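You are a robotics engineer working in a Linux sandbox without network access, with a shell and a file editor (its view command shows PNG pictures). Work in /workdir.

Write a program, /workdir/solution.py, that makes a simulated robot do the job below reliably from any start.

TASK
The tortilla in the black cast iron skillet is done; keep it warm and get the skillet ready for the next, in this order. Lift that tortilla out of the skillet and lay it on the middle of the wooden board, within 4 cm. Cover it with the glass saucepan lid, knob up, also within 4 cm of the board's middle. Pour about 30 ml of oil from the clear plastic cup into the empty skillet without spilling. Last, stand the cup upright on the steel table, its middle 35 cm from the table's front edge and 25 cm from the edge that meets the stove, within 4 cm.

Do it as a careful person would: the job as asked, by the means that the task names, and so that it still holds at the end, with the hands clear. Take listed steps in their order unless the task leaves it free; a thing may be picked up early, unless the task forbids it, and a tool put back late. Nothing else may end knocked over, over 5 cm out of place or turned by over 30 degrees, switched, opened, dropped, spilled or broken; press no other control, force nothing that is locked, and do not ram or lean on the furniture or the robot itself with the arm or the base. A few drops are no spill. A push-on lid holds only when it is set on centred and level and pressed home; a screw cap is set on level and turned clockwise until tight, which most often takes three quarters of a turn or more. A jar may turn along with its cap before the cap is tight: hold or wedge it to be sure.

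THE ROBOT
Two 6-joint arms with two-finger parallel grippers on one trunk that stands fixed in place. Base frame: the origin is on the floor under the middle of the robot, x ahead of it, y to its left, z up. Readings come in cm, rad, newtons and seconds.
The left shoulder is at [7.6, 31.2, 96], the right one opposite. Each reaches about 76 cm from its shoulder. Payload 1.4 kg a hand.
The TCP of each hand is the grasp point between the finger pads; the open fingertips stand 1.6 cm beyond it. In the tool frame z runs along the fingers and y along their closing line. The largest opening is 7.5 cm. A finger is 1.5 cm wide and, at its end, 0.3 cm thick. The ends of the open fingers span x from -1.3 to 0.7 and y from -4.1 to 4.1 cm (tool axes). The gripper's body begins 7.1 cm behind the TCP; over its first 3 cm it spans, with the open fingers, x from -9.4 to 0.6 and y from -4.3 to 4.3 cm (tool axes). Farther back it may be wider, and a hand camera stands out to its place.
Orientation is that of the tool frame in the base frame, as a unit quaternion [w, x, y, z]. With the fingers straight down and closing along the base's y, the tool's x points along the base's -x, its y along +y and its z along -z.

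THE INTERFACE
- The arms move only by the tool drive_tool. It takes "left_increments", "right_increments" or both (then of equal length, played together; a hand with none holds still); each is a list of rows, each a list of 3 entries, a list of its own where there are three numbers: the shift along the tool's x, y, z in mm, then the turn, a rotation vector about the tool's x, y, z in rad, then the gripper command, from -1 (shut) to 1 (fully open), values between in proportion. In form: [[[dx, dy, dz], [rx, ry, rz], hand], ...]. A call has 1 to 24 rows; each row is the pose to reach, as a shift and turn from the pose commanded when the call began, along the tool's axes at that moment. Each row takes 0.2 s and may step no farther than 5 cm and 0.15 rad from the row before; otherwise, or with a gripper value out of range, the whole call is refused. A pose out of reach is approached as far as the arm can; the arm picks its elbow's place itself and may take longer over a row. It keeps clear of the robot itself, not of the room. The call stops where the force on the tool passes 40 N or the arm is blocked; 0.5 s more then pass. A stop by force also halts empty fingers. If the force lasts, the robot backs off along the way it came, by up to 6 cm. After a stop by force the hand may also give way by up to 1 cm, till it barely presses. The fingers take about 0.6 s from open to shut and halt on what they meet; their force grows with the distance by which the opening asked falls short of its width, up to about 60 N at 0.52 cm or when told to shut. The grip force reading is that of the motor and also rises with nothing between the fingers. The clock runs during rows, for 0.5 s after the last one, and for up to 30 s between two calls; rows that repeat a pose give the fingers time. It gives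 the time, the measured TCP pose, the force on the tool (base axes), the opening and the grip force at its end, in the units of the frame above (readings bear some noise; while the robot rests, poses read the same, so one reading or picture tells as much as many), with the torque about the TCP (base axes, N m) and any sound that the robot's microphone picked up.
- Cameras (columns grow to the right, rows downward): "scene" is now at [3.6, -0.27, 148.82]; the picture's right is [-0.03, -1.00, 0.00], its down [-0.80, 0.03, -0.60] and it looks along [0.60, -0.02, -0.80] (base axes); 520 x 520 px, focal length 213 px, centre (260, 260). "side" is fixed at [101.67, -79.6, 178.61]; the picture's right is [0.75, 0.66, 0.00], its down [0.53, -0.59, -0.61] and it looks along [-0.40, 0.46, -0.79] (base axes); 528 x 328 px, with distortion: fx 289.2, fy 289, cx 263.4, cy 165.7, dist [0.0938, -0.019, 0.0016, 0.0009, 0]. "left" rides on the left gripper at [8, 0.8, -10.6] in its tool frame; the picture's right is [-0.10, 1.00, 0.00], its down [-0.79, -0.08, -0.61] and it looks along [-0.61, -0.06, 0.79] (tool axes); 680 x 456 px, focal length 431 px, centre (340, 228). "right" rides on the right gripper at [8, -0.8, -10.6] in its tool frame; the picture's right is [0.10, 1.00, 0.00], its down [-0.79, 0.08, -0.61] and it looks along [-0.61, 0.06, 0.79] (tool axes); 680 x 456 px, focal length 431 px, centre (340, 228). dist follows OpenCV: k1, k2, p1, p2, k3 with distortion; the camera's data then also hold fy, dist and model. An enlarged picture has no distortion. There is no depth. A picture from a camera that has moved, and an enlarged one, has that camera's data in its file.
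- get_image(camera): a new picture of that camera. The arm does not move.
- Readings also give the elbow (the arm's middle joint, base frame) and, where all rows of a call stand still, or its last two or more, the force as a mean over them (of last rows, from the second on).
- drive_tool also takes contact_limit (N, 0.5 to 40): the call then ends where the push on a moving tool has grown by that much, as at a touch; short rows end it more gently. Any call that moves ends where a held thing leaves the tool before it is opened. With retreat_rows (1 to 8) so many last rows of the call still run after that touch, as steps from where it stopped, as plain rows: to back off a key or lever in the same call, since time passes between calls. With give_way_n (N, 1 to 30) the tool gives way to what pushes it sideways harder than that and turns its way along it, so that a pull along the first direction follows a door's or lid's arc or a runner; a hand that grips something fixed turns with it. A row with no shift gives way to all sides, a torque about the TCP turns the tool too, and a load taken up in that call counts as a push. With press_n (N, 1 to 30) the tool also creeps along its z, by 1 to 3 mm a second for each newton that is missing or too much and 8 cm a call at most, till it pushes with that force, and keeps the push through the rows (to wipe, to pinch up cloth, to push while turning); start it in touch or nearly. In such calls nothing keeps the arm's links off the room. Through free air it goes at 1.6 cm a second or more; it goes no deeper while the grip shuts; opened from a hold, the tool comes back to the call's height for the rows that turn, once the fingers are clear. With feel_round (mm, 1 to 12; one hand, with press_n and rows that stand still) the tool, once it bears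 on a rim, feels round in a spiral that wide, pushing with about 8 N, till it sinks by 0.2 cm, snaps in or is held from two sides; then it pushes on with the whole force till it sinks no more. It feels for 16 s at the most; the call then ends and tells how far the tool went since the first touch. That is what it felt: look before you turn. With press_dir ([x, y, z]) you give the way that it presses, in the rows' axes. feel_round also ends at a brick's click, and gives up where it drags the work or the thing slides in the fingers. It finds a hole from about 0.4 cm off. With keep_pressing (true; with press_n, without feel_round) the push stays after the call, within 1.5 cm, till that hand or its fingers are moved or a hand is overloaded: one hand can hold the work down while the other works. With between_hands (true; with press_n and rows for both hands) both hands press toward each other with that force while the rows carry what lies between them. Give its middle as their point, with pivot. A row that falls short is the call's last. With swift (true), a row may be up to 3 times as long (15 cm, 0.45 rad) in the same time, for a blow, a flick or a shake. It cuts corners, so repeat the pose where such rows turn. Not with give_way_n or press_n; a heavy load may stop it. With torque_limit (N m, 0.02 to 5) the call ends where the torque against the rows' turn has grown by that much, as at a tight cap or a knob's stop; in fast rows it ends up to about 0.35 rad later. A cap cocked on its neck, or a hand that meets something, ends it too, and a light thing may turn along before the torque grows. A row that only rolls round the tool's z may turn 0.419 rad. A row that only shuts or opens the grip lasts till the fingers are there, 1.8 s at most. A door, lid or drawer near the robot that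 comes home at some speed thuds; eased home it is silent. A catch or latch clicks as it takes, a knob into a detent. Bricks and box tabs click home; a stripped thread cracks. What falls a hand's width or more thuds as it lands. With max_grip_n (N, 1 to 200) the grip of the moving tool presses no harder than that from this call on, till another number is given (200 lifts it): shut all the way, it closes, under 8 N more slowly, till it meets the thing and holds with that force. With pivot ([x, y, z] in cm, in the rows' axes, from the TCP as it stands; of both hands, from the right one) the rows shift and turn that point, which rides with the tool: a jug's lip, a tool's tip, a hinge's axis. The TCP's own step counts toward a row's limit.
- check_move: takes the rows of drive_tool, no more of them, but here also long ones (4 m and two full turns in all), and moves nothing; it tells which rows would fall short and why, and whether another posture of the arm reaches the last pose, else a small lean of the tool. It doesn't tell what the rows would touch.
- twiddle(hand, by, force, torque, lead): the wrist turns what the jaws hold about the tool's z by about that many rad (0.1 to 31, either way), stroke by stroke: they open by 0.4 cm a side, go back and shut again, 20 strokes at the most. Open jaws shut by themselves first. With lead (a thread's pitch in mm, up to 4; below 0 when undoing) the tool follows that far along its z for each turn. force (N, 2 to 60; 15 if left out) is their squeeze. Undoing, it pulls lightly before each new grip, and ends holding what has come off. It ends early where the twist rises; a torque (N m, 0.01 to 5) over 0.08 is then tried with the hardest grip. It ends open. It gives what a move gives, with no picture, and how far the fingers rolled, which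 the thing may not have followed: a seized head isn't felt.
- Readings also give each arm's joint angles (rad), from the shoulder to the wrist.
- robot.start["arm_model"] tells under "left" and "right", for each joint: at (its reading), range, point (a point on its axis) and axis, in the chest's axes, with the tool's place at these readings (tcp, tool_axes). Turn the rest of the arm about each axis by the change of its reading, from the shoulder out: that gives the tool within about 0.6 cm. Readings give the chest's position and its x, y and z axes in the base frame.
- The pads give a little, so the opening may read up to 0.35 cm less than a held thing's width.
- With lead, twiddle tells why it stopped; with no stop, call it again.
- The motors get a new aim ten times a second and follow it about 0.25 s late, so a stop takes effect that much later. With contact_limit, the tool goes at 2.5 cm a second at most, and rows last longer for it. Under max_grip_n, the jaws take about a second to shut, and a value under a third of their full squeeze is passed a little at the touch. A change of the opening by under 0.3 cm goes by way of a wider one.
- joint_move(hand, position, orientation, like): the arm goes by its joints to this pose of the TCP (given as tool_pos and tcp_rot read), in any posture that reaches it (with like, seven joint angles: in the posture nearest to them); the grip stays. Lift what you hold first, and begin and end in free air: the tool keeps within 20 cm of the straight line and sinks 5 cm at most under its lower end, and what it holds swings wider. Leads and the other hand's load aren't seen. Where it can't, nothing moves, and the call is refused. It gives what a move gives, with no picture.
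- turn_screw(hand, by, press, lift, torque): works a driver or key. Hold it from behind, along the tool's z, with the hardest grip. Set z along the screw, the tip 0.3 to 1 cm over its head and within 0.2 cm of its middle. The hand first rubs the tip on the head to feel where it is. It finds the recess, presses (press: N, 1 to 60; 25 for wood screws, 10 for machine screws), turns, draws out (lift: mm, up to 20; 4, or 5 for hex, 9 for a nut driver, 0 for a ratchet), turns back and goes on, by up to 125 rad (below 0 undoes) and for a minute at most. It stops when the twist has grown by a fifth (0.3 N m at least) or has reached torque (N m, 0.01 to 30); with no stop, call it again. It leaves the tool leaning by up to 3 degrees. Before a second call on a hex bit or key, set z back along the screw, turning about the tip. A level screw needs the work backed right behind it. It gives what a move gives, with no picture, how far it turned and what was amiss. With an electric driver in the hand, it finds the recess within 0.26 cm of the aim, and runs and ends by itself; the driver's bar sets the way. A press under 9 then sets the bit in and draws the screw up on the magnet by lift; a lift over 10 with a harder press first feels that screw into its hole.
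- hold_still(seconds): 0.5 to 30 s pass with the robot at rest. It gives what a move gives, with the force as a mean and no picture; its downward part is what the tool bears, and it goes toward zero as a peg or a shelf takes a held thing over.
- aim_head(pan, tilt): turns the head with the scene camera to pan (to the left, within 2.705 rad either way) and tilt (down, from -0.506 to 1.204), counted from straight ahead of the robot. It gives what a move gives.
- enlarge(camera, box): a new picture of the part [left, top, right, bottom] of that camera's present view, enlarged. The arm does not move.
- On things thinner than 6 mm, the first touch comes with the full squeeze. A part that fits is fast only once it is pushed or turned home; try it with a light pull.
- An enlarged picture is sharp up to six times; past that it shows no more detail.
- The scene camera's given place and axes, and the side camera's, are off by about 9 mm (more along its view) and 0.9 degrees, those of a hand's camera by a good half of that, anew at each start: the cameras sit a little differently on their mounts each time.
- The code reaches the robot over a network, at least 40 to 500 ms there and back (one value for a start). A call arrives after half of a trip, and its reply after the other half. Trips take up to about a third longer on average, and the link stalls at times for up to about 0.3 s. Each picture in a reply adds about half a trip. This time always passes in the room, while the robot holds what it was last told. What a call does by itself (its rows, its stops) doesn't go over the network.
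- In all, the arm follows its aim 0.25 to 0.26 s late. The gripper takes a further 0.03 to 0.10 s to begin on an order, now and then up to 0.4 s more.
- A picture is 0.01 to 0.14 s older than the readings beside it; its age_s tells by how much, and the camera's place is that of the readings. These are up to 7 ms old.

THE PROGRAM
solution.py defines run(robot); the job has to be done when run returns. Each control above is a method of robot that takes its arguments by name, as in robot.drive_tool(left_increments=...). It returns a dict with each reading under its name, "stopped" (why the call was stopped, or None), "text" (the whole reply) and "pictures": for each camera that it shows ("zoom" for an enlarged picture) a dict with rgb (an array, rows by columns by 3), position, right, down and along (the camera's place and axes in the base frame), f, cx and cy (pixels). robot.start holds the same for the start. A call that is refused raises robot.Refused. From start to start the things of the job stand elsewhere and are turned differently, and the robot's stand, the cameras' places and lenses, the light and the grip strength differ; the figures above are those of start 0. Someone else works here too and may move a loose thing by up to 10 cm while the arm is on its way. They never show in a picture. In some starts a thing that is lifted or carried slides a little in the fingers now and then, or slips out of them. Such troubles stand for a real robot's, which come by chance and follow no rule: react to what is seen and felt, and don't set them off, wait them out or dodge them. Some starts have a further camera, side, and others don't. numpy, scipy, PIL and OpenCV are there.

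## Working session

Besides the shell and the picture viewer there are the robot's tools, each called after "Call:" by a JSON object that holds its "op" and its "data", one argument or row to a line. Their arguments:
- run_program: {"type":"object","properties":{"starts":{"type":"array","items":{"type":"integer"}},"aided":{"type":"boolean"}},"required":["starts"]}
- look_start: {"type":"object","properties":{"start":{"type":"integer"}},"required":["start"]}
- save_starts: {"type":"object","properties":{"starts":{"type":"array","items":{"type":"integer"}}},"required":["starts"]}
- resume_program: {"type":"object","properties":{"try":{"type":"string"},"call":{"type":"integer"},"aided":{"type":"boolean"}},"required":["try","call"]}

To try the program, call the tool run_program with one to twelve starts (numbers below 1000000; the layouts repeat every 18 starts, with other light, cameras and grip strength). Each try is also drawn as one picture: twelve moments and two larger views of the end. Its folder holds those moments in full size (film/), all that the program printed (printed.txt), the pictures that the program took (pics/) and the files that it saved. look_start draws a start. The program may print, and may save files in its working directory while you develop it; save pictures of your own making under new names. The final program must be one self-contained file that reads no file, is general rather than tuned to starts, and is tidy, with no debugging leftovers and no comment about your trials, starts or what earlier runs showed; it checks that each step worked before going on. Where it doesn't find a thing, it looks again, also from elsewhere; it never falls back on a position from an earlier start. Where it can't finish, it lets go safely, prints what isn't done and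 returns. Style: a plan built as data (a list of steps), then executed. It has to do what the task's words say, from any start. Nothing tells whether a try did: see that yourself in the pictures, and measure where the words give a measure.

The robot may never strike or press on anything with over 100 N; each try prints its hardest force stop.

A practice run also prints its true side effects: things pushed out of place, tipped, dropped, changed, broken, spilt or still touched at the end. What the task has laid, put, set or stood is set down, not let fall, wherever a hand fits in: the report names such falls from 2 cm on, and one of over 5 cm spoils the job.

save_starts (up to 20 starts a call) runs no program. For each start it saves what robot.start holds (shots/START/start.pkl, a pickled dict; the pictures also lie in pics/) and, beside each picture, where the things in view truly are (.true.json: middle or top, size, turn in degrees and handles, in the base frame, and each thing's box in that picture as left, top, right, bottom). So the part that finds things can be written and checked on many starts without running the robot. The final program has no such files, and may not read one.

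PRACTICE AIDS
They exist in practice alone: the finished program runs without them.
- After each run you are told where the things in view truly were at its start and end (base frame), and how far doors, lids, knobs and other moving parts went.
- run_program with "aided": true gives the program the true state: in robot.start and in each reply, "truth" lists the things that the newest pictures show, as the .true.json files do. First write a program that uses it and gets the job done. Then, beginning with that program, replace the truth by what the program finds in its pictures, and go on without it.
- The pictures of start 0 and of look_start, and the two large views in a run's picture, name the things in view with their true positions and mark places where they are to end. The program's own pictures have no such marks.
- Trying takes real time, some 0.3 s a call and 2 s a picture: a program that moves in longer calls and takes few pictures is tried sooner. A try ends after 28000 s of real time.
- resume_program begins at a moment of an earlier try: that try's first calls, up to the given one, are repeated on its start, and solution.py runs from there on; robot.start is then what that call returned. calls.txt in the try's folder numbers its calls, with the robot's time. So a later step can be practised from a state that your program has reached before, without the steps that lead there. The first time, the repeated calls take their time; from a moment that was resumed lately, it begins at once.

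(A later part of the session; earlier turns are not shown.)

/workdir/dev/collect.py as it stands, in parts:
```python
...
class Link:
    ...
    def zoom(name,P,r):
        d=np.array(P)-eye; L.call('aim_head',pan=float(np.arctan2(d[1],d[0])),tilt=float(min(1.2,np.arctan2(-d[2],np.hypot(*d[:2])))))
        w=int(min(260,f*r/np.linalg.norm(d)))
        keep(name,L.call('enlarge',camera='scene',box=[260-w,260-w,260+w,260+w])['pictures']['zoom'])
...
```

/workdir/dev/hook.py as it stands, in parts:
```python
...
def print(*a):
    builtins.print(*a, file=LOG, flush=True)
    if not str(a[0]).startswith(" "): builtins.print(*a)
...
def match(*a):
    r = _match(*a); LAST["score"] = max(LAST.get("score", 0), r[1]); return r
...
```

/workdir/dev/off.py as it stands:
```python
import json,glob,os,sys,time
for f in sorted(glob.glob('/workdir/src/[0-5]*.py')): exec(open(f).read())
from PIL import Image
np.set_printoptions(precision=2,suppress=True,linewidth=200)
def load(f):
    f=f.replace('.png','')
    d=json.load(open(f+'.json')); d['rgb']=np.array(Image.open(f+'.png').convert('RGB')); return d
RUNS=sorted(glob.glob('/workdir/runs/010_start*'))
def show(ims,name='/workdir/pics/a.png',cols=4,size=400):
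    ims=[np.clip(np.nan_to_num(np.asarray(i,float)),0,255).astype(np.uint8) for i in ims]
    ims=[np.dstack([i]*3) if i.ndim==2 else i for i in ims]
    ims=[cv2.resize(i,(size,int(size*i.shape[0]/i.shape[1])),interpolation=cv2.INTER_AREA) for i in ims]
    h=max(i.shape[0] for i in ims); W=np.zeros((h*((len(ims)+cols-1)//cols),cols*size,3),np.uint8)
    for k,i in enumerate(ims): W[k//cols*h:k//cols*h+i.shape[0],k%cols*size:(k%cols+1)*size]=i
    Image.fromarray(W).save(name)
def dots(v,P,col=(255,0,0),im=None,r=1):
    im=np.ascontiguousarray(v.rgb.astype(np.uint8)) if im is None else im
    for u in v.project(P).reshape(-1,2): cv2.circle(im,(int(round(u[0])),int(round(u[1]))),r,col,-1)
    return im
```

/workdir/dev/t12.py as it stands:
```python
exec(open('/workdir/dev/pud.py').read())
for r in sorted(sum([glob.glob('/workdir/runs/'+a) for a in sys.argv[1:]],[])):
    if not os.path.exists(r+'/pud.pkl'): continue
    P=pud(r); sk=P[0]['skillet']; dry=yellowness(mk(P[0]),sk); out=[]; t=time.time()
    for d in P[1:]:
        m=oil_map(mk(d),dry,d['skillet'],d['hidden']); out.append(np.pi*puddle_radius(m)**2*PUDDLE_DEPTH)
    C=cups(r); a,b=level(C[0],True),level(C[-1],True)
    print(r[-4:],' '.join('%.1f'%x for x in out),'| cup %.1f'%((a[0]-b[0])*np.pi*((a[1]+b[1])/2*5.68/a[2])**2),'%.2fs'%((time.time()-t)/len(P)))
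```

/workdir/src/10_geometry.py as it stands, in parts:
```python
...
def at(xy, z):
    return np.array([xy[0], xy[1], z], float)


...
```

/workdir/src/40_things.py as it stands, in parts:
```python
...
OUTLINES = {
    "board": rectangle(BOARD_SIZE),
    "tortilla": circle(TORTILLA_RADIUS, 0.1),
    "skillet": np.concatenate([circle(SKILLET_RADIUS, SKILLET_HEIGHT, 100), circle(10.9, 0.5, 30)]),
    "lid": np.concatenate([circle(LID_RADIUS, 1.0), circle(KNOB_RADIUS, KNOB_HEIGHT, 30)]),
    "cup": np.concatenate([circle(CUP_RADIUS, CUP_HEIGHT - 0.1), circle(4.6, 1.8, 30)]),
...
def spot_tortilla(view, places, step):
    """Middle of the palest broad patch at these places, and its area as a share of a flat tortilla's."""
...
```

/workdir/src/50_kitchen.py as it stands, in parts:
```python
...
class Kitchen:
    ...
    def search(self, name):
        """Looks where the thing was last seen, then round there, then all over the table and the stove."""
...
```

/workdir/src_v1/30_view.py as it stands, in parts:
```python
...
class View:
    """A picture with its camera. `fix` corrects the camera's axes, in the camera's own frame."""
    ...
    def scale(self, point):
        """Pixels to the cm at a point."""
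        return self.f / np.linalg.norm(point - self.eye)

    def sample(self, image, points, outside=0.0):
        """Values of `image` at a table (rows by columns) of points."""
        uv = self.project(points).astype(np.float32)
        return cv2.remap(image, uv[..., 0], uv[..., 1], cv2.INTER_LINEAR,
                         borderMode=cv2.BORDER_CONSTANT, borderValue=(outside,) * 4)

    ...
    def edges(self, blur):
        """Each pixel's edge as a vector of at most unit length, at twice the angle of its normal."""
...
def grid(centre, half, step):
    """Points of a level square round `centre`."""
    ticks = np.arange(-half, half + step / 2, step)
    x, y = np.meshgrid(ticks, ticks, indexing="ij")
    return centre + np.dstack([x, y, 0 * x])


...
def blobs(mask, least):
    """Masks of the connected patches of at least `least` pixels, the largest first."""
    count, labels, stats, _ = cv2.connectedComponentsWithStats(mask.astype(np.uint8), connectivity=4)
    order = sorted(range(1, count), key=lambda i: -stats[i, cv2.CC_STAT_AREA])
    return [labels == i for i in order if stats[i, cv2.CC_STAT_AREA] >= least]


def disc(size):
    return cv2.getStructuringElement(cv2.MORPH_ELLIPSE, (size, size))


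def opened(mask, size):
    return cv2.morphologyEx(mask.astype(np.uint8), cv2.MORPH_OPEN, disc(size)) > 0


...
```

```bash
cd /workdir && grep -n -B14 -A14 "^!! 129" runs/021_start202/log.txt | cut -c1-250; python3 dev/t12.py '021_*' | sed 's/0\.0 //g'; echo; for r in 017_start113 017_start116; do grep -B3 -A5 "left the tool" runs/$r/log.txt | cut -c1-250; done
```

```text
84-   see 114 cup True 0.83 [ 73.31 -23.73  90.  ] [-0.29 -0.23]
85-   grip wall_pose 56 [30, -10] [5.1, 3.5] 0.4s
86-   still 118 cup True 0.61 cup [73.6, -23.5, 93.8] tilt 0 z [90.0, 97.7] open 
87-     lead 119 right miss [ 0.13 -0.18 -0.02] [-0.14 -0.34 -0.12] at [ 70.6  -18.7  100.24] lead [ 0.18  0.23 -0.51] dR [-0.3   0.07  0.51] F [-5.3, -1.5, -0.8] gap 4.06
88-     lead 120 right miss [-0.06 -0.17  0.69] [ 0.36 -0.68 -0.3 ] at [ 70.79 -18.71  98.53] lead [0.13 0.07 0.17] dR [ 0.06 -0.6   0.21] F [-10.3, -1.5, -3.3] gap 4.06
89-     lead 121 right miss [-0.12 -0.08  0.37] [ 0.15 -0.2  -0.24] at [ 70.85 -18.8   97.85] lead [ 0.01 -0.01  0.54] dR [ 0.2  -0.81 -0.03] F [6.4, 0.9, 1.5] gap 4.06
90-     lead 122 right miss [0.14 0.02 0.64] [ 0.14 -0.36 -0.12] at [ 70.59 -18.9   96.58] lead [0.15 0.02 1.18] dR [ 0.33 -1.16 -0.15] F [15.7, 1.6, 1.5] gap 4.06
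91-     lead 123 right miss [ 0.06 -0.11 -0.47] [ 0.16  0.08 -0.21] at [ 70.67 -18.77  96.69] lead [ 0.22 -0.09  0.71] dR [ 0.5  -1.09 -0.35] F [7.9, 0.6, 1.3] gap 4.06
92-     lead 124 right miss [-0.12  0.06 -0.02] [-0.23  0.57  0.18] at [ 70.85 -18.94  96.24] lead [ 0.1  -0.02  0.69] dR [ 0.26 -0.52 -0.18] F [5.6, 0.9, 1.4] gap 4.06
93-   still 125 cup True 0.26 cup [73.6, -23.5, 93.8] tilt 0 z [90.0, 97.7] open 
94-   fingers 126 right 0 at [ 71.02 -19.05  96.41] lead [-0.07  0.09  0.52] dR [ 0.33 -0.06 -0.12] F [-0.3, -0.1, 0.5] gap 0.58
95-       tortilla [41.8, -15.9, 92.3] tilt None z 92.3 open 1.0 | cup [73.5, -23.2, 93.9] tilt 1 z [89.9, 97.9] open 
96-   hold 126 at [ 71.02 -19.05  96.41] lead [-0.07  0.09  0.52] dR [ 0.33 -0.06 -0.12] F [-0.3, -0.1, 0.5] gap 0.58 cup [73.5, -23.2, 93.9] tilt 1 z [89.9, 97.9] open 
97-   hold 128 at [ 67.94 -19.4  103.07] lead [ 0.12 -0.15  2.53] dR [ 0.31 -3.24 -0.  ] F [3.3, 1.3, -3.0] gap 0.19 cup [71.6, -22.2, 97.1] tilt 13 z [91.5, 102.7] open 
98:!! 129 drive_tool stopped in row 24 (right hand): the held thing left the tool; the commanded pose is now the measured one []
99-Trouble: the right arm was stopped: stopped in row 24 (right hand): the held thing left the tool; the commanded pose is now the measured one.
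100- step let_go True 131 t=248
101-FAILED pour_oil False 131 t=248
102-   see 133 skillet True 0.74 [ 57.58 -51.19  90.  ] [ 0.06 -0.3 ]
103-   see 137 cup False 0.17 [ 73.31 -23.73  90.  ] 
104-   see 140 cup True 0.79 [ 71.27 -32.9   90.  ] [-0.23 -0.2 ]
105-   grip wall_pose 52 [30, 40] [4.7, 4.4] 0.2s
106-   still 144 cup True 0.63 cup [71.5, -32.7, 93.8] tilt 0 z [90.0, 97.7] open 
107-     lead 145 right miss [ 0.06 -0.13 -0.17] [-0.06  0.12 -0.34] at [ 69.32 -27.61 100.39] lead [ 0.12  0.06 -0.8 ] dR [0.46 0.68 0.28] F [-7.2, -0.2, -1.2] gap 4.15
108-     lead 146 right miss [-0.03 -0.1   0.45] [-0.27 -0.34 -0.19] at [ 69.41 -27.64  98.77] lead [ 0.09 -0.04 -0.36] dR [0.2  0.34 0.09] F [3.6, -0.2, 2.7] gap 4.15
109-     lead 147 right miss [-0.05 -0.11  0.59] [-0.16 -0.54 -0.3 ] at [ 69.43 -27.63  97.63] lead [ 0.04 -0.15  0.23] dR [ 0.04 -0.2  -0.21] F [12.6, 0.4, 1.6] gap 4.15
110-     lead 148 right miss [0.01 0.04 0.61] [ 0.03 -0.88  0.05] at [ 69.37 -27.78  96.61] lead [ 0.05 -0.11  0.84] dR [ 0.07 -1.08 -0.16] F [7.8, -0.9, 0.9] gap 4.15
111-     lead 149 right miss [-0.07 -0.   -0.  ] [ 0.07  0.02 -0.01] at [ 69.45 -27.74  96.22] lead [-0.01 -0.11  0.84] dR [ 0.14 -1.06 -0.17] F [7.7, -0.3, 1.4] gap 4.15
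112-   still 150 cup True 0.21 cup [71.5, -32.7, 93.8] tilt 0 z [90.0, 97.7] open 
t202 2.1 6.1 9.7 13.6 16.0 20.2 22.3 23.8 24.7 25.6 25.6 26.5 26.8 27.7 30.3 33.2 33.6 33.7 | cup 35.6 0.13s
t204 2.6 6.6 11.9 14.7 17.2 19.3 20.1 20.7 222.6 24.4 26.2 28.5 32.6 31.0 33.0 | cup 28.5 0.13s
t210 1.9 3.5 9.1 13.0 15.5 17.1 18.2 19.0 20.6 22.3 25.1 26.7 27.6 29.5 31.0 31.2 30.9 | cup 28.1 0.12s
t211 2.1 4.8 9.7 13.4 15.7 17.4 18.9 20.4 20.9 22.1 22.2 22.9 24.9 28.0 32.3 32.2 32.0 | cup 31.1 0.12s
t212 1.9 4.1 8.4 11.8 15.3 17.4 19.1 20.6 21.3 22.2 23.9 25.1 25.1 25.1 26.5 26.9 28.3 29.8 32.3 31.7 31.7 | cup 26.3 0.12s
t213 3.2 7.0 11.3 15.0 17.3 19.1 20.6 21.9 22.8 23.9 24.6 25.3 27.0 27.0 27.0 27.1 27.8 28.7 29.9 31.2 31.6 31.5 | cup 26.6 0.12s
t214 2.4 6.6 11.6 14.3 16.7 18.5 20.1 21.9 23.4 23.7 24.7 24.9 24.9 25.3 25.1 26.0 28.3 34.1 32.7 33.4 | cup 26.1 0.13s
t215 3.4 7.5 11.5 14.2 16.5 16.9 18.2 221.3 21.6 21.7 23.4 26.2 28.1 32.5 32.0 32.1 | cup 28.9 0.17s
t216 3.0 7.4 10.6 13.2 16.7 19.3 21.4 21.4 22.8 23.6 24.5 24.1 25.9 28.4 31.3 31.3 31.6 | cup 29.6 0.17s
t217 4.3 8.1 12.4 15.3 16.5 16.7 19.3 22.6 22.6 24.2 25.6 26.9 28.5 31.7 33.3 33.3 33.6 | cup 31.4 0.18s

   hold 126 at [ 69.23 -10.37  96.46] lead [0.12 0.17 1.14] dR [ 0.39 -1.1   0.14] F [3.5, 0.2, 0.0] gap 0.55 cup [72.6, -14.3, 94.0] tilt 2 z [89.8, 98.1] open 
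   hold 128 at [ 66.33 -11.22 104.81] lead [ 0.03 -0.04  1.19] dR [ 0.33 -1.54  0.32] F [8.4, 2.4, 2.8] gap 0.0 cup [66.6, -11.0, 93.8] tilt 0 z [90.0, 97.7] open 
Trouble: the cup is not in the fingers as it should be.
!! 129 drive_tool stopped in row 1 (right hand): the held thing left the tool; the commanded pose is now the measured one []
Trouble: the right arm was stopped: stopped in row 1 (right hand): the held thing left the tool; the commanded pose is now the measured one.
FAILED let_go False 129 t=198
FAILED pour_oil False 129 t=198
   see 131 skillet False 0.47 [ 58.8  -47.46  90.  ] 
   see 134 skillet False 0.47 [ 58.8  -47.46  90.  ] 
   see 136 skillet False 0.32 [ 58.8  -47.46  90.  ] 
       tortilla [49.0, -14.4, 92.3] tilt None z 92.4 open 1.0 | cup [74.9, -22.7, 93.9] tilt 1 z [90.0, 97.8] open 
   hold 156 at [ 73.   -18.05  96.76] lead [-0.14  0.31  0.98] dR [ 0.29 -0.69  0.24] F [1.6, -0.7, -0.3] gap 1.02 cup [74.9, -22.7, 93.9] tilt 1 z [90.0, 97.8] open 
   hold 158 at [ 70.02 -18.57 103.54] lead [ 0.03 -0.01  2.46] dR [ 0.34 -3.12  0.29] F [-2.5, 0.1, -2.1] gap 1.02 cup [71.8, -22.9, 100.5] tilt 2 z [96.4, 104.6] open 
!! 159 drive_tool stopped in row 15 (right hand): the held thing left the tool; the commanded pose is now the measured one []
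Trouble: the right arm was stopped: stopped in row 15 (right hand): the held thing left the tool; the commanded pose is now the measured one.
 step let_go True 162 t=260
FAILED pour_oil False 162 t=260
   see 164 skillet True 0.56 [ 64.83 -48.65  90.  ] [0.76 0.43]
   see 166 cup True 0.87 [ 72.04 -24.92  90.  ] [0.54 0.58]
   grip wall_pose 56 [30, 40] [3.9, 2.3] 0.3s
```

View /workdir/runs/021_start202/film.png

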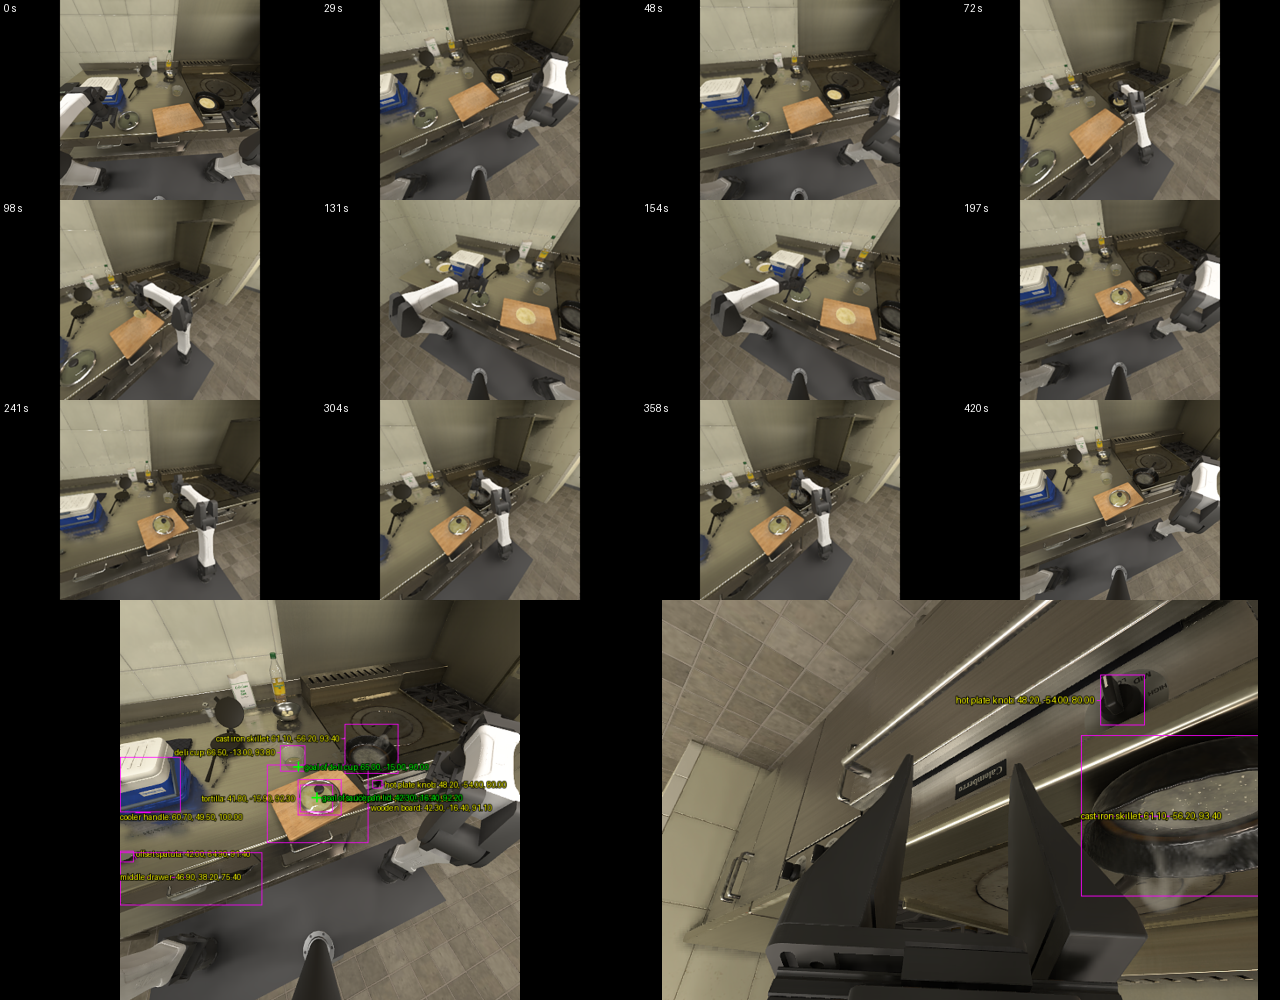

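```bash
cd /workdir && cat > dev/t16.py <<'EOF'
import re,glob,sys,numpy as np
np.set_printoptions(precision=1,suppress=True,linewidth=200)
V=lambda s: np.array([float(x) for x in re.findall(r'-?\d+\.?\d*',s)])
for r in sorted(sum([glob.glob('/workdir/runs/'+a) for a in sys.argv[1:]],[])):
    L=open(r+'/log.txt').read().split('\n')
    P=[l for l in L if l.startswith('     press')]
    l=P[-2]; tip=V(re.findall(r'\[[^\]]*\]',l)[0]); t=V(re.findall(r'\[[^\]]*\]',l)[1])
    G=[l for l in L if 'grip pinch' in l]; g0,g1=V(G[0])[:2],V(G[-1])[:2]
    fr=lambda p,o: (lambda a: np.array([[np.cos(a),np.sin(a)],[-np.sin(a),np.cos(a)]]))(np.arctan2(p[1]+30,p[0]-6)+np.radians(o))
    sb=[l for l in L if re.search(r'see \d+ board True',l)]; st=[l for l in L if re.search(r'see \d+ tortilla True',l)][-1]
    b=V(re.findall(r'\[[^\]]*\]',sb[-1])[0]); te=V(re.findall(r'\[[^\]]*\]',st)[0])
    gaps=[float(re.search(r'gap (\S+)',l)[1]) for l in L if l.startswith('   hold') and ' cup ' in l]
    tg=[float(re.search(r'gap (\S+)',l)[1]) for l in L if l.startswith('   hold') and 'tortilla' in l]
    tl=[re.search(r'tilt (\S+)',l)[1] for l in L if l.startswith('   hold') and ' cup ' in l]
    lz=[V(re.search(r'at (\[[^\]]*\])',l)[1])[2] for l in L if re.search(r'fingers \d+ left 0',l)]
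    print(r[-12:],g0,g1,'pinch',fr(t,g0[1])@(t-tip)[:2],'laid',fr(b,g1[1])@(te-b)[:2],'tgap',tg[-1],'cup gaps',gaps[:2],gaps[-1:],tl[-1:],'lid z',lz)
EOF
python3 dev/t16.py '018*' '020*' '021*'
```

```text
018_start111 [47.  0.] [20.  0.] pinch [ 2.  -0.4] laid [-0.   0.3] tgap 0.33 cup gaps [0.57, 0.57] [0.55] ['3'] lid z [np.float64(95.86), np.float64(95.82)]
018_start113 [26.  0.] [20.  0.] pinch [ 2.6 -0.1] laid [ 0.3 -0.4] tgap 0.33 cup gaps [0.48, 0.48] [0.41] ['2'] lid z [np.float64(96.04)]
018_start200 [20.  0.] [20.  0.] pinch [ 1.7 -0.7] laid [-0.7 -0.7] tgap 0.32 cup gaps [0.84, 0.82] [0.55] ['8'] lid z [np.float64(95.49)]
018_start201 [47.  0.] [20.  0.] pinch [ 1.9 -0.3] laid [-0.2 -0.2] tgap 0.32 cup gaps [0.58, 0.58] [0.56] ['3'] lid z [np.float64(95.85)]
018_start202 [26.  0.] [20.  0.] pinch [2.4 0.2] laid [0.2 0.2] tgap 0.32 cup gaps [] [] [] lid z [np.float64(95.95), np.float64(95.96), np.float64(95.99), np.float64(95.97)]
018_start203 [26.  0.] [20.  0.] pinch [ 2.6 -0. ] laid [ 0.1 -0.2] tgap 0.72 cup gaps [0.57, 0.57] [0.38] ['7'] lid z [np.float64(96.02)]
020_start111 [47.  0.] [20.  0.] pinch [ 1.9 -0.3] laid [0.1 0.6] tgap 0.55 cup gaps [0.51, 0.51] [0.42] ['6'] lid z [np.float64(95.8)]
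020_start202 [26.  0.] [20.  0.] pinch [2.6 0.2] laid [0.  0.3] tgap 0.32 cup gaps [0.48, 0.48] [0.41] ['4'] lid z [np.float64(95.18)]
020_start204 [35.  0.] [20.  0.] pinch [2.  1.3] laid [-0.7  1.8] tgap 0.7 cup gaps [0.34, 0.34] [0.34] ['2'] lid z [np.float64(96.83)]
020_start205 [23.  0.] [20.  0.] pinch [2.7 0.2] laid [0.  0.3] tgap 0.77 cup gaps [0.47, 0.47] [0.31] ['8'] lid z [np.float64(95.01)]
020_start206 [44.  0.] [20.  0.] pinch [ 2.4 -0.6] laid [ 0.7 -1. ] tgap 0.32 cup gaps [0.88, 0.88] [0.84] ['3'] lid z [np.float64(95.22)]
020_start207 [26.  0.] [20.  0.] pinch [2.7 0.5] laid [-0.   0.4] tgap 0.34 cup gaps [0.56, 0.53] [0.5] ['6'] lid z [np.float64(95.17)]
020_start208 [20.  0.] [20.  0.] pinch [ 2.5 -0.4] laid [ 0.3 -0.8] tgap 0.8 cup gaps [0.67, 0.67] [0.64] ['2'] lid z [np.float64(96.08), np.float64(96.08)]
020_start209 [29.  0.] [20.  0.] pinch [2.  0.6] laid [-0.4  0.8] tgap 0.32 cup gaps [0.56, 0.54] [0.4] ['8'] lid z [np.float64(95.09)]
021_start202 [26.  0.] [20.  0.] pinch [2.6 0.4] laid [0.3 0.3] tgap 0.32 cup gaps [0.58, 0.19] [0.31] ['9'] lid z [np.float64(93.82)]
021_start204 [35.  0.] [20.  0.] pinch [2.1 1.3] laid [-0.7  2.3] tgap 0.34 cup gaps [0.57, 0.57] [0.56] ['2'] lid z [np.float64(96.86)]
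021_start210 [47.  0.] [20.  0.] pinch [ 1.8 -0.5] laid [-0.5 -0.5] tgap 0.79 cup gaps [0.79, 0.76] [0.73] ['6'] lid z [np.float64(95.32)]
021_start211 [20.  0.] [20.  0.] pinch [2.8 0. ] laid [ 0.2 -0.3] tgap 0.32 cup gaps [0.49, 0.49] [0.49] ['4'] lid z [np.float64(95.6)]
021_start212 [23.  0.] [20.  0.] pinch [2.7 0.2] laid [0.3 0.3] tgap 0.76 cup gaps [0.55, 0.55] [0.48] ['4'] lid z [np.float64(94.96)]
021_start213 [20.  0.] [20.  0.] pinch [2.6 0.8] laid [-0.1  1.1] tgap 0.33 cup gaps [0.47, 0.47] [0.4] ['3'] lid z [np.float64(94.59)]
021_start214 [29.  0.] [20.  0.] pinch [0.9 1. ] laid [-1.6  1.3] tgap 0.32 cup gaps [0.72, 0.72] [0.68] ['5'] lid z [np.float64(95.63)]
021_start215 [20.  0.] [20.  0.] pinch [2.4 0.8] laid [0.2 0.4] tgap 0.32 cup gaps [0.48, 0.48] [0.48] ['4'] lid z [np.float64(94.69)]
021_start216 [20.  0.] [20.  0.] pinch [3.  0.6] laid [0.1 0.8] tgap 0.32 cup gaps [0.55, 0.54] [0.53] ['2'] lid z [np.float64(94.72)]
021_start217 [26.  0.] [20.  0.] pinch [3.3 0.4] laid [0.8 0.7] tgap 0.7 cup gaps [0.56, 0.56] [0.55] ['3'] lid z [np.float64(94.7)]
```

```bash
cd /workdir && cat > dev/t17.py <<'EOF'
exec(open('/workdir/dev/off.py').read())
import re
ims=[]
for r in sorted(sum([glob.glob('/workdir/runs/'+a) for a in sys.argv[1:]],[])):
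    fs=sorted(glob.glob(r+'/pics/*zoom.png')); v=View(load(fs[-1])); ims.append(v.rgb)
show(ims[:16],cols=4,size=400)
EOF
python3 dev/t17.py '021*' '020*'
```

```text
(no output)
```

View /workdir/pics/a.png

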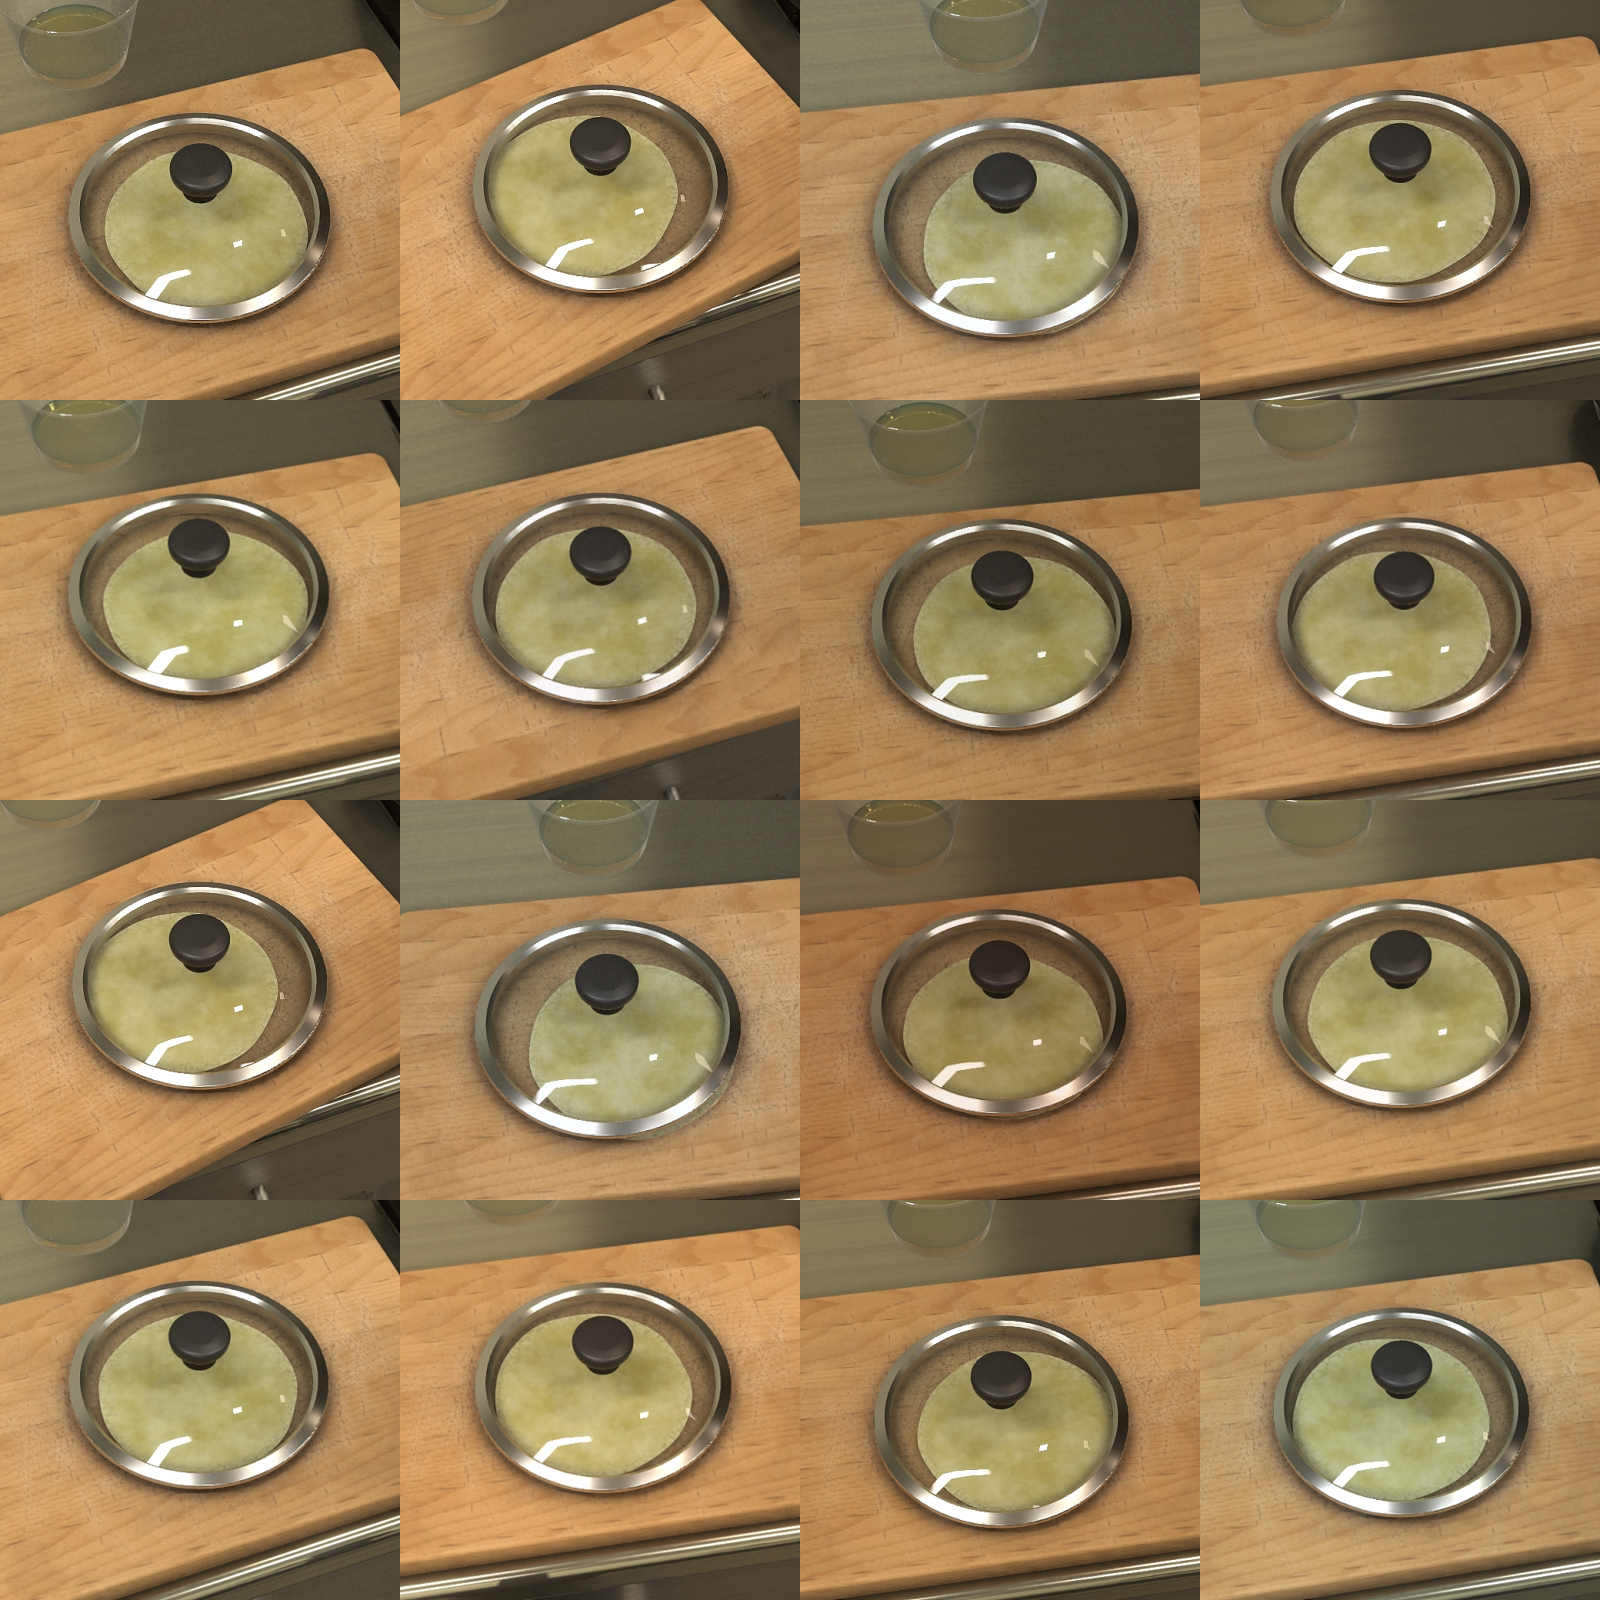

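```bash
cd /workdir && cat > dev/t17.py <<'EOF'
exec(open('/workdir/dev/off.py').read())
import re
V=lambda s: np.array([float(x) for x in re.findall(r'-?\d+\.?\d*',s)])
for r in sorted(sum([glob.glob('/workdir/runs/'+a) for a in sys.argv[1:]],[])):
    L=open(r+'/log.txt').read().split('\n')
    tl=[l for l in L if re.search(r'tortilla \[',l)][-1]; t=V(re.search(r'tortilla (\[[^\]]*\])',tl)[1])
    ll=[l for l in L if re.search(r' lid \[',l)][-1]; lt=V(re.search(r' lid (\[[^\]]*\])',ll)[1])
    fs=sorted(glob.glob(r+'/pics/*zoom.png')); v=View(load(fs[-1]))
    lid,s=match(v,v.edges(max(0.8,0.11*v.scale(lt))),OUTLINES['lid'],at(lt,92.2),4)
    if s<0.5: continue
    out=[]
    for blur in (0.08,0.15):
        p,sc=match(v,v.edges(blur*v.scale(lt)),OUTLINES['tortilla'],lid,5); out.append((p-lid-(t-lt))[:2]); out.append('%.2f'%sc)
    p,sp=spot_tortilla(v,grid(lid,12,0.2),0.2)
    print(r[-12:],'true off',(t-lt)[:2],*out,'| pale',(p-lid-(t-lt))[:2],'%.2f'%sp)
EOF
python3 dev/t17.py '017*' '018*' '021*' '020*'
```

```text
017_start109 true off [-0.2  0.3] [-0.2   0.09] 0.88 [-0.08  0.05] 0.89 | pale [-1.12  0.46] 0.83
017_start111 true off [-3.4 -4.5] [5.43 3.2 ] 0.44 [-0.77 -0.18] 0.53 | pale [0.33 2.54] 0.64
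017_start113 true off [-4.7 -7.6] [6.45 5.62] 0.46 [4.46 8.07] 0.54 | pale [-1.91 -1.11] 0.40
017_start116 true off [-1.4 -0.1] [-0.02  0.03] 0.59 [ 1.13 -0.12] 0.64 | pale [-0.51  0.3 ] 0.84
017_start120 true off [-1.2 -0.7] [0.83 0.75] 0.54 [0.86 0.53] 0.67 | pale [-0.86  0.41] 0.81
017_start122 true off [-0.4  0.1] [ 0.13 -0.01] 0.85 [ 0.17 -0.01] 0.86 | pale [-1.04  0.44] 0.89
018_start111 true off [-1.4 -0.2] [0.11 0.29] 0.60 [0.15 0.23] 0.74 | pale [-0.89  0.66] 0.90
018_start113 true off [-1.1 -0.5] [0.57 0.1 ] 0.58 [0.87 0.23] 0.64 | pale [-0.79  0.38] 0.84
018_start200 true off [-0.9 -0.6] [0.3  0.05] 0.77 [0.34 0.05] 0.83 | pale [-1.11  0.57] 0.82
018_start201 true off [-1.3 -0.3] [1.18 0.39] 0.55 [1.15 0.37] 0.72 | pale [-0.52  0.54] 0.80
018_start203 true off [-0.8 -0.6] [0.9  0.65] 0.64 [0.95 0.51] 0.73 | pale [-0.69  0.36] 0.81
020_start111 true off [-0.8 -0.2] [0.67 0.15] 0.58 [0.76 0.06] 0.71 | pale [-0.39  0.55] 0.91
020_start202 true off [0.2 1.5] [0.06 0.19] 0.68 [0.07 0.23] 0.76 | pale [-0.9   0.33] 0.76
020_start204 true off [-1.3 -1.2] [0.78 0.12] 0.48 [0.79 0.15] 0.58 | pale [-0.98  0.46] 0.80
020_start205 true off [0.1 0.4] [-0.05  0.  ] 0.84 [ 0.01 -0.04] 0.89 | pale [-1.18  0.5 ] 0.84
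020_start206 true off [-0.7 -0.4] [0.66 0.12] 0.64 [0.7  0.11] 0.75 | pale [-0.87  0.36] 0.82
020_start207 true off [-0.3  0.5] [-0.06 -0.  ] 0.87 [ 0.06 -0.  ] 0.87 | pale [-1.23  0.44] 0.86
020_start208 true off [-0.9 -0.8] [0.55 0.36] 0.57 [0.63 0.52] 0.67 | pale [-1.15  0.56] 0.81
020_start209 true off [-0.2  1. ] [ 0.01 -0.07] 0.60 [ 0.15 -0.13] 0.79 | pale [-1.15  0.41] 0.73
021_start202 true off [0.3 1.4] [-0.05  0.2 ] 0.64 [-0.    0.25] 0.72 | pale [-0.97  0.35] 0.76
021_start204 true off [-1.6 -1.5] [ 0.27 -0.18] 0.47 [1.11 0.31] 0.54 | pale [-0.93  0.59] 0.78
021_start210 true off [-1.7 -0.2] [1.8 0.2] 0.62 [1.81 0.15] 0.79 | pale [-0.06  0.59] 0.69
021_start211 true off [-0.8 -0.3] [0.34 0.1 ] 0.62 [0.34 0.02] 0.76 | pale [-1.12  0.35] 0.82
021_start212 true off [-0.4  0.2] [0.07 0.02] 0.85 [0.08 0.01] 0.88 | pale [-1.04  0.47] 0.88
021_start213 true off [-0.1  0.7] [0.23 0.2 ] 0.62 [0.32 0.07] 0.77 | pale [-0.91  0.55] 0.73
021_start214 true off [-0.8 -1. ] [-0.11 -0.11] 0.59 [-0.09 -0.17] 0.64 | pale [-1.14  0.57] 0.82
021_start215 true off [-0.1  0.8] [-0.05 -0.  ] 0.83 [-0.02  0.01] 0.88 | pale [-1.17  0.59] 0.76
021_start216 true off [-0.3  0.8] [-0.01  0.02] 0.73 [0.07 0.  ] 0.86 | pale [-1.33  0.19] 0.83
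021_start217 true off [-0.3  0.9] [-0.04 -0.13] 0.76 [ 0.   -0.17] 0.86 | pale [-1.18  0.34] 0.78
```

```bash
cd /workdir && cat >> dev/t17.py <<'EOF'
EOF
python3 - <<'EOF'
s=open('/workdir/dev/t17.py').read()
a=s.index("    out=[]")
s=s[:a]+'''    places=grid(lid,12,0.2); step=0.2
    logs = v.logs(max(0.8, 0.2 * v.scale(places.mean((0, 1)))))
    pale = v.sample(2 * logs[..., 1] - logs[..., 0], places)
    core = cv2.erode(pale, disc(int(4 / step) | 1), borderValue=0)
    seed = np.unravel_index(core.argmax(), core.shape); out=[]
    for th,op in ((0.14,3),(0.14,9),(0.2,9),(0.25,11)):
        patch = next(blob for blob in blobs(opened(pale > core.max() - th, op), 1) if blob[seed])
        hull=np.zeros(patch.shape,np.uint8); cv2.fillConvexPoly(hull,cv2.convexHull(cv2.findNonZero(patch.astype(np.uint8))),1)
        out+=[(places[hull>0].mean(0)-lid-(t-lt))[:2],'%.2f'%(hull.sum()*0.04/np.pi/49)]
    ims.append(np.dstack([hull*100+patch*100,(pale-core.max()+0.8)*200,0*pale]))
    print(r[-12:],'true off',(t-lt)[:2],*out)
show(ims,cols=8,size=200)
'''
s=s.replace("for r in sorted(","ims=[]\nfor r in sorted(")
open('/workdir/dev/t17.py','w').write(s)
EOF
python3 dev/t17.py '017*' '018*' '021*' '020*'
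```

```text
017_start109 true off [-0.2  0.3] [-0.45  0.28] 1.01 [-0.57  0.29] 0.98 [-0.61  0.31] 1.00 [-0.69  0.3 ] 1.02
017_start111 true off [-3.4 -4.5] [0.28 3.08] 0.79 [0.83 1.83] 0.61 [0.77 1.78] 0.64 [0.76 1.77] 0.65
017_start113 true off [-4.7 -7.6] [-1.43 -0.59] 0.54 [-1.56 -0.75] 0.50 [-1.44 -0.73] 0.52 [-1.38 -0.74] 0.53
017_start116 true off [-1.4 -0.1] [-0.14  0.17] 0.99 [-0.2   0.16] 0.97 [-0.17  0.16] 0.99 [-0.17  0.15] 1.00
017_start120 true off [-1.2 -0.7] [-0.33  0.38] 1.02 [-0.07  0.5 ] 0.92 [-0.41  0.33] 0.99 [-0.42  0.28] 1.00
017_start122 true off [-0.4  0.1] [-0.47  0.11] 1.10 [-0.54  0.23] 1.05 [-0.6   0.22] 1.07 [-0.61  0.23] 1.08
018_start111 true off [-1.4 -0.2] [-0.44  0.48] 1.08 [-0.17  0.6 ] 0.99 [-0.45  0.55] 1.06 [-0.54  0.47] 1.08
018_start113 true off [-1.1 -0.5] [-0.31  0.28] 1.01 [-0.4   0.26] 0.98 [-0.38  0.29] 1.00 [-0.37  0.24] 1.01
018_start200 true off [-0.9 -0.6] [-0.38  0.38] 1.08 [-0.66  0.33] 1.00 [-0.48  0.32] 1.06 [-0.51  0.29] 1.08
018_start201 true off [-1.3 -0.3] [-0.15  0.39] 0.96 [0.07 0.48] 0.88 [-0.21  0.41] 0.95 [-0.24  0.4 ] 0.96
018_start203 true off [-0.8 -0.6] [-0.17  0.28] 0.98 [-0.28  0.24] 0.94 [-0.27  0.22] 0.97 [-0.26  0.24] 0.98
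020_start111 true off [-0.8 -0.2] [0.14 0.3 ] 1.14 [0.14 0.33] 1.08 [0.1  0.29] 1.11 [0.04 0.29] 1.12
020_start202 true off [0.2 1.5] [-0.35 -0.18] 0.95 [-0.46 -0.07] 0.90 [-0.44 -0.08] 0.92 [-0.46 -0.05] 0.93
020_start204 true off [-1.3 -1.2] [-0.23  0.45] 1.05 [-0.31  0.23] 0.95 [-0.21  0.23] 1.01 [-0.23  0.24] 1.03
020_start205 true off [0.1 0.4] [-0.49  0.22] 1.06 [-0.54  0.22] 1.01 [-0.51  0.22] 1.04 [-0.55  0.22] 1.05
020_start206 true off [-0.7 -0.4] [-0.45  0.28] 0.98 [-0.48  0.25] 0.95 [-0.5   0.25] 0.97 [-0.48  0.22] 0.98
020_start207 true off [-0.3  0.5] [-0.72  0.01] 1.09 [-0.48  0.25] 0.99 [-0.58  0.22] 1.04 [-0.65  0.23] 1.05
020_start208 true off [-0.9 -0.8] [-0.53  0.49] 1.03 [-0.57  0.46] 0.98 [-0.56  0.44] 1.01 [-0.58  0.37] 1.02
020_start209 true off [-0.2  1. ] [-0.35 -0.09] 0.96 [-0.82  0.35] 0.85 [-0.35 -0.04] 0.96 [-0.45 -0.01] 0.95
021_start202 true off [0.3 1.4] [-0.44 -0.13] 0.95 [-0.54 -0.03] 0.91 [-0.48 -0.06] 0.95 [-0.54  0.02] 0.94
021_start204 true off [-1.6 -1.5] [-0.28  0.63] 1.01 [-0.29  0.4 ] 0.91 [-0.19  0.39] 0.98 [-0.23  0.35] 0.99
021_start210 true off [-1.7 -0.2] [0.57 0.44] 0.85 [0.4  0.45] 0.82 [0.18 0.28] 0.91 [0.13 0.23] 0.92
021_start211 true off [-0.8 -0.3] [-0.47  0.17] 1.03 [-0.75  0.11] 0.97 [-0.6   0.17] 1.01 [-0.6   0.13] 1.03
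021_start212 true off [-0.4  0.2] [-0.52  0.16] 1.08 [-0.56  0.26] 1.04 [-0.58  0.21] 1.06 [-0.6   0.24] 1.07
021_start213 true off [-0.1  0.7] [-0.13  0.11] 0.95 [-0.54  0.39] 0.87 [-0.3   0.13] 0.94 [-0.29  0.18] 0.95
021_start214 true off [-0.8 -1. ] [-0.55  0.59] 1.02 [-0.25  0.45] 0.89 [-0.5   0.35] 0.97 [-0.59  0.32] 0.98
021_start215 true off [-0.1  0.8] [-0.39  0.1 ] 0.99 [-0.87  0.51] 0.88 [-0.54  0.13] 0.98 [-0.6  0.2] 0.98
021_start216 true off [-0.3  0.8] [-0.8  -0.18] 1.07 [-0.56  0.17] 0.96 [-0.57  0.15] 0.98 [-0.66  0.17] 0.98
021_start217 true off [-0.3  0.9] [-0.48 -0.03] 0.99 [-0.9   0.33] 0.89 [-0.55 -0.01] 0.99 [-0.6   0.01] 1.00
```

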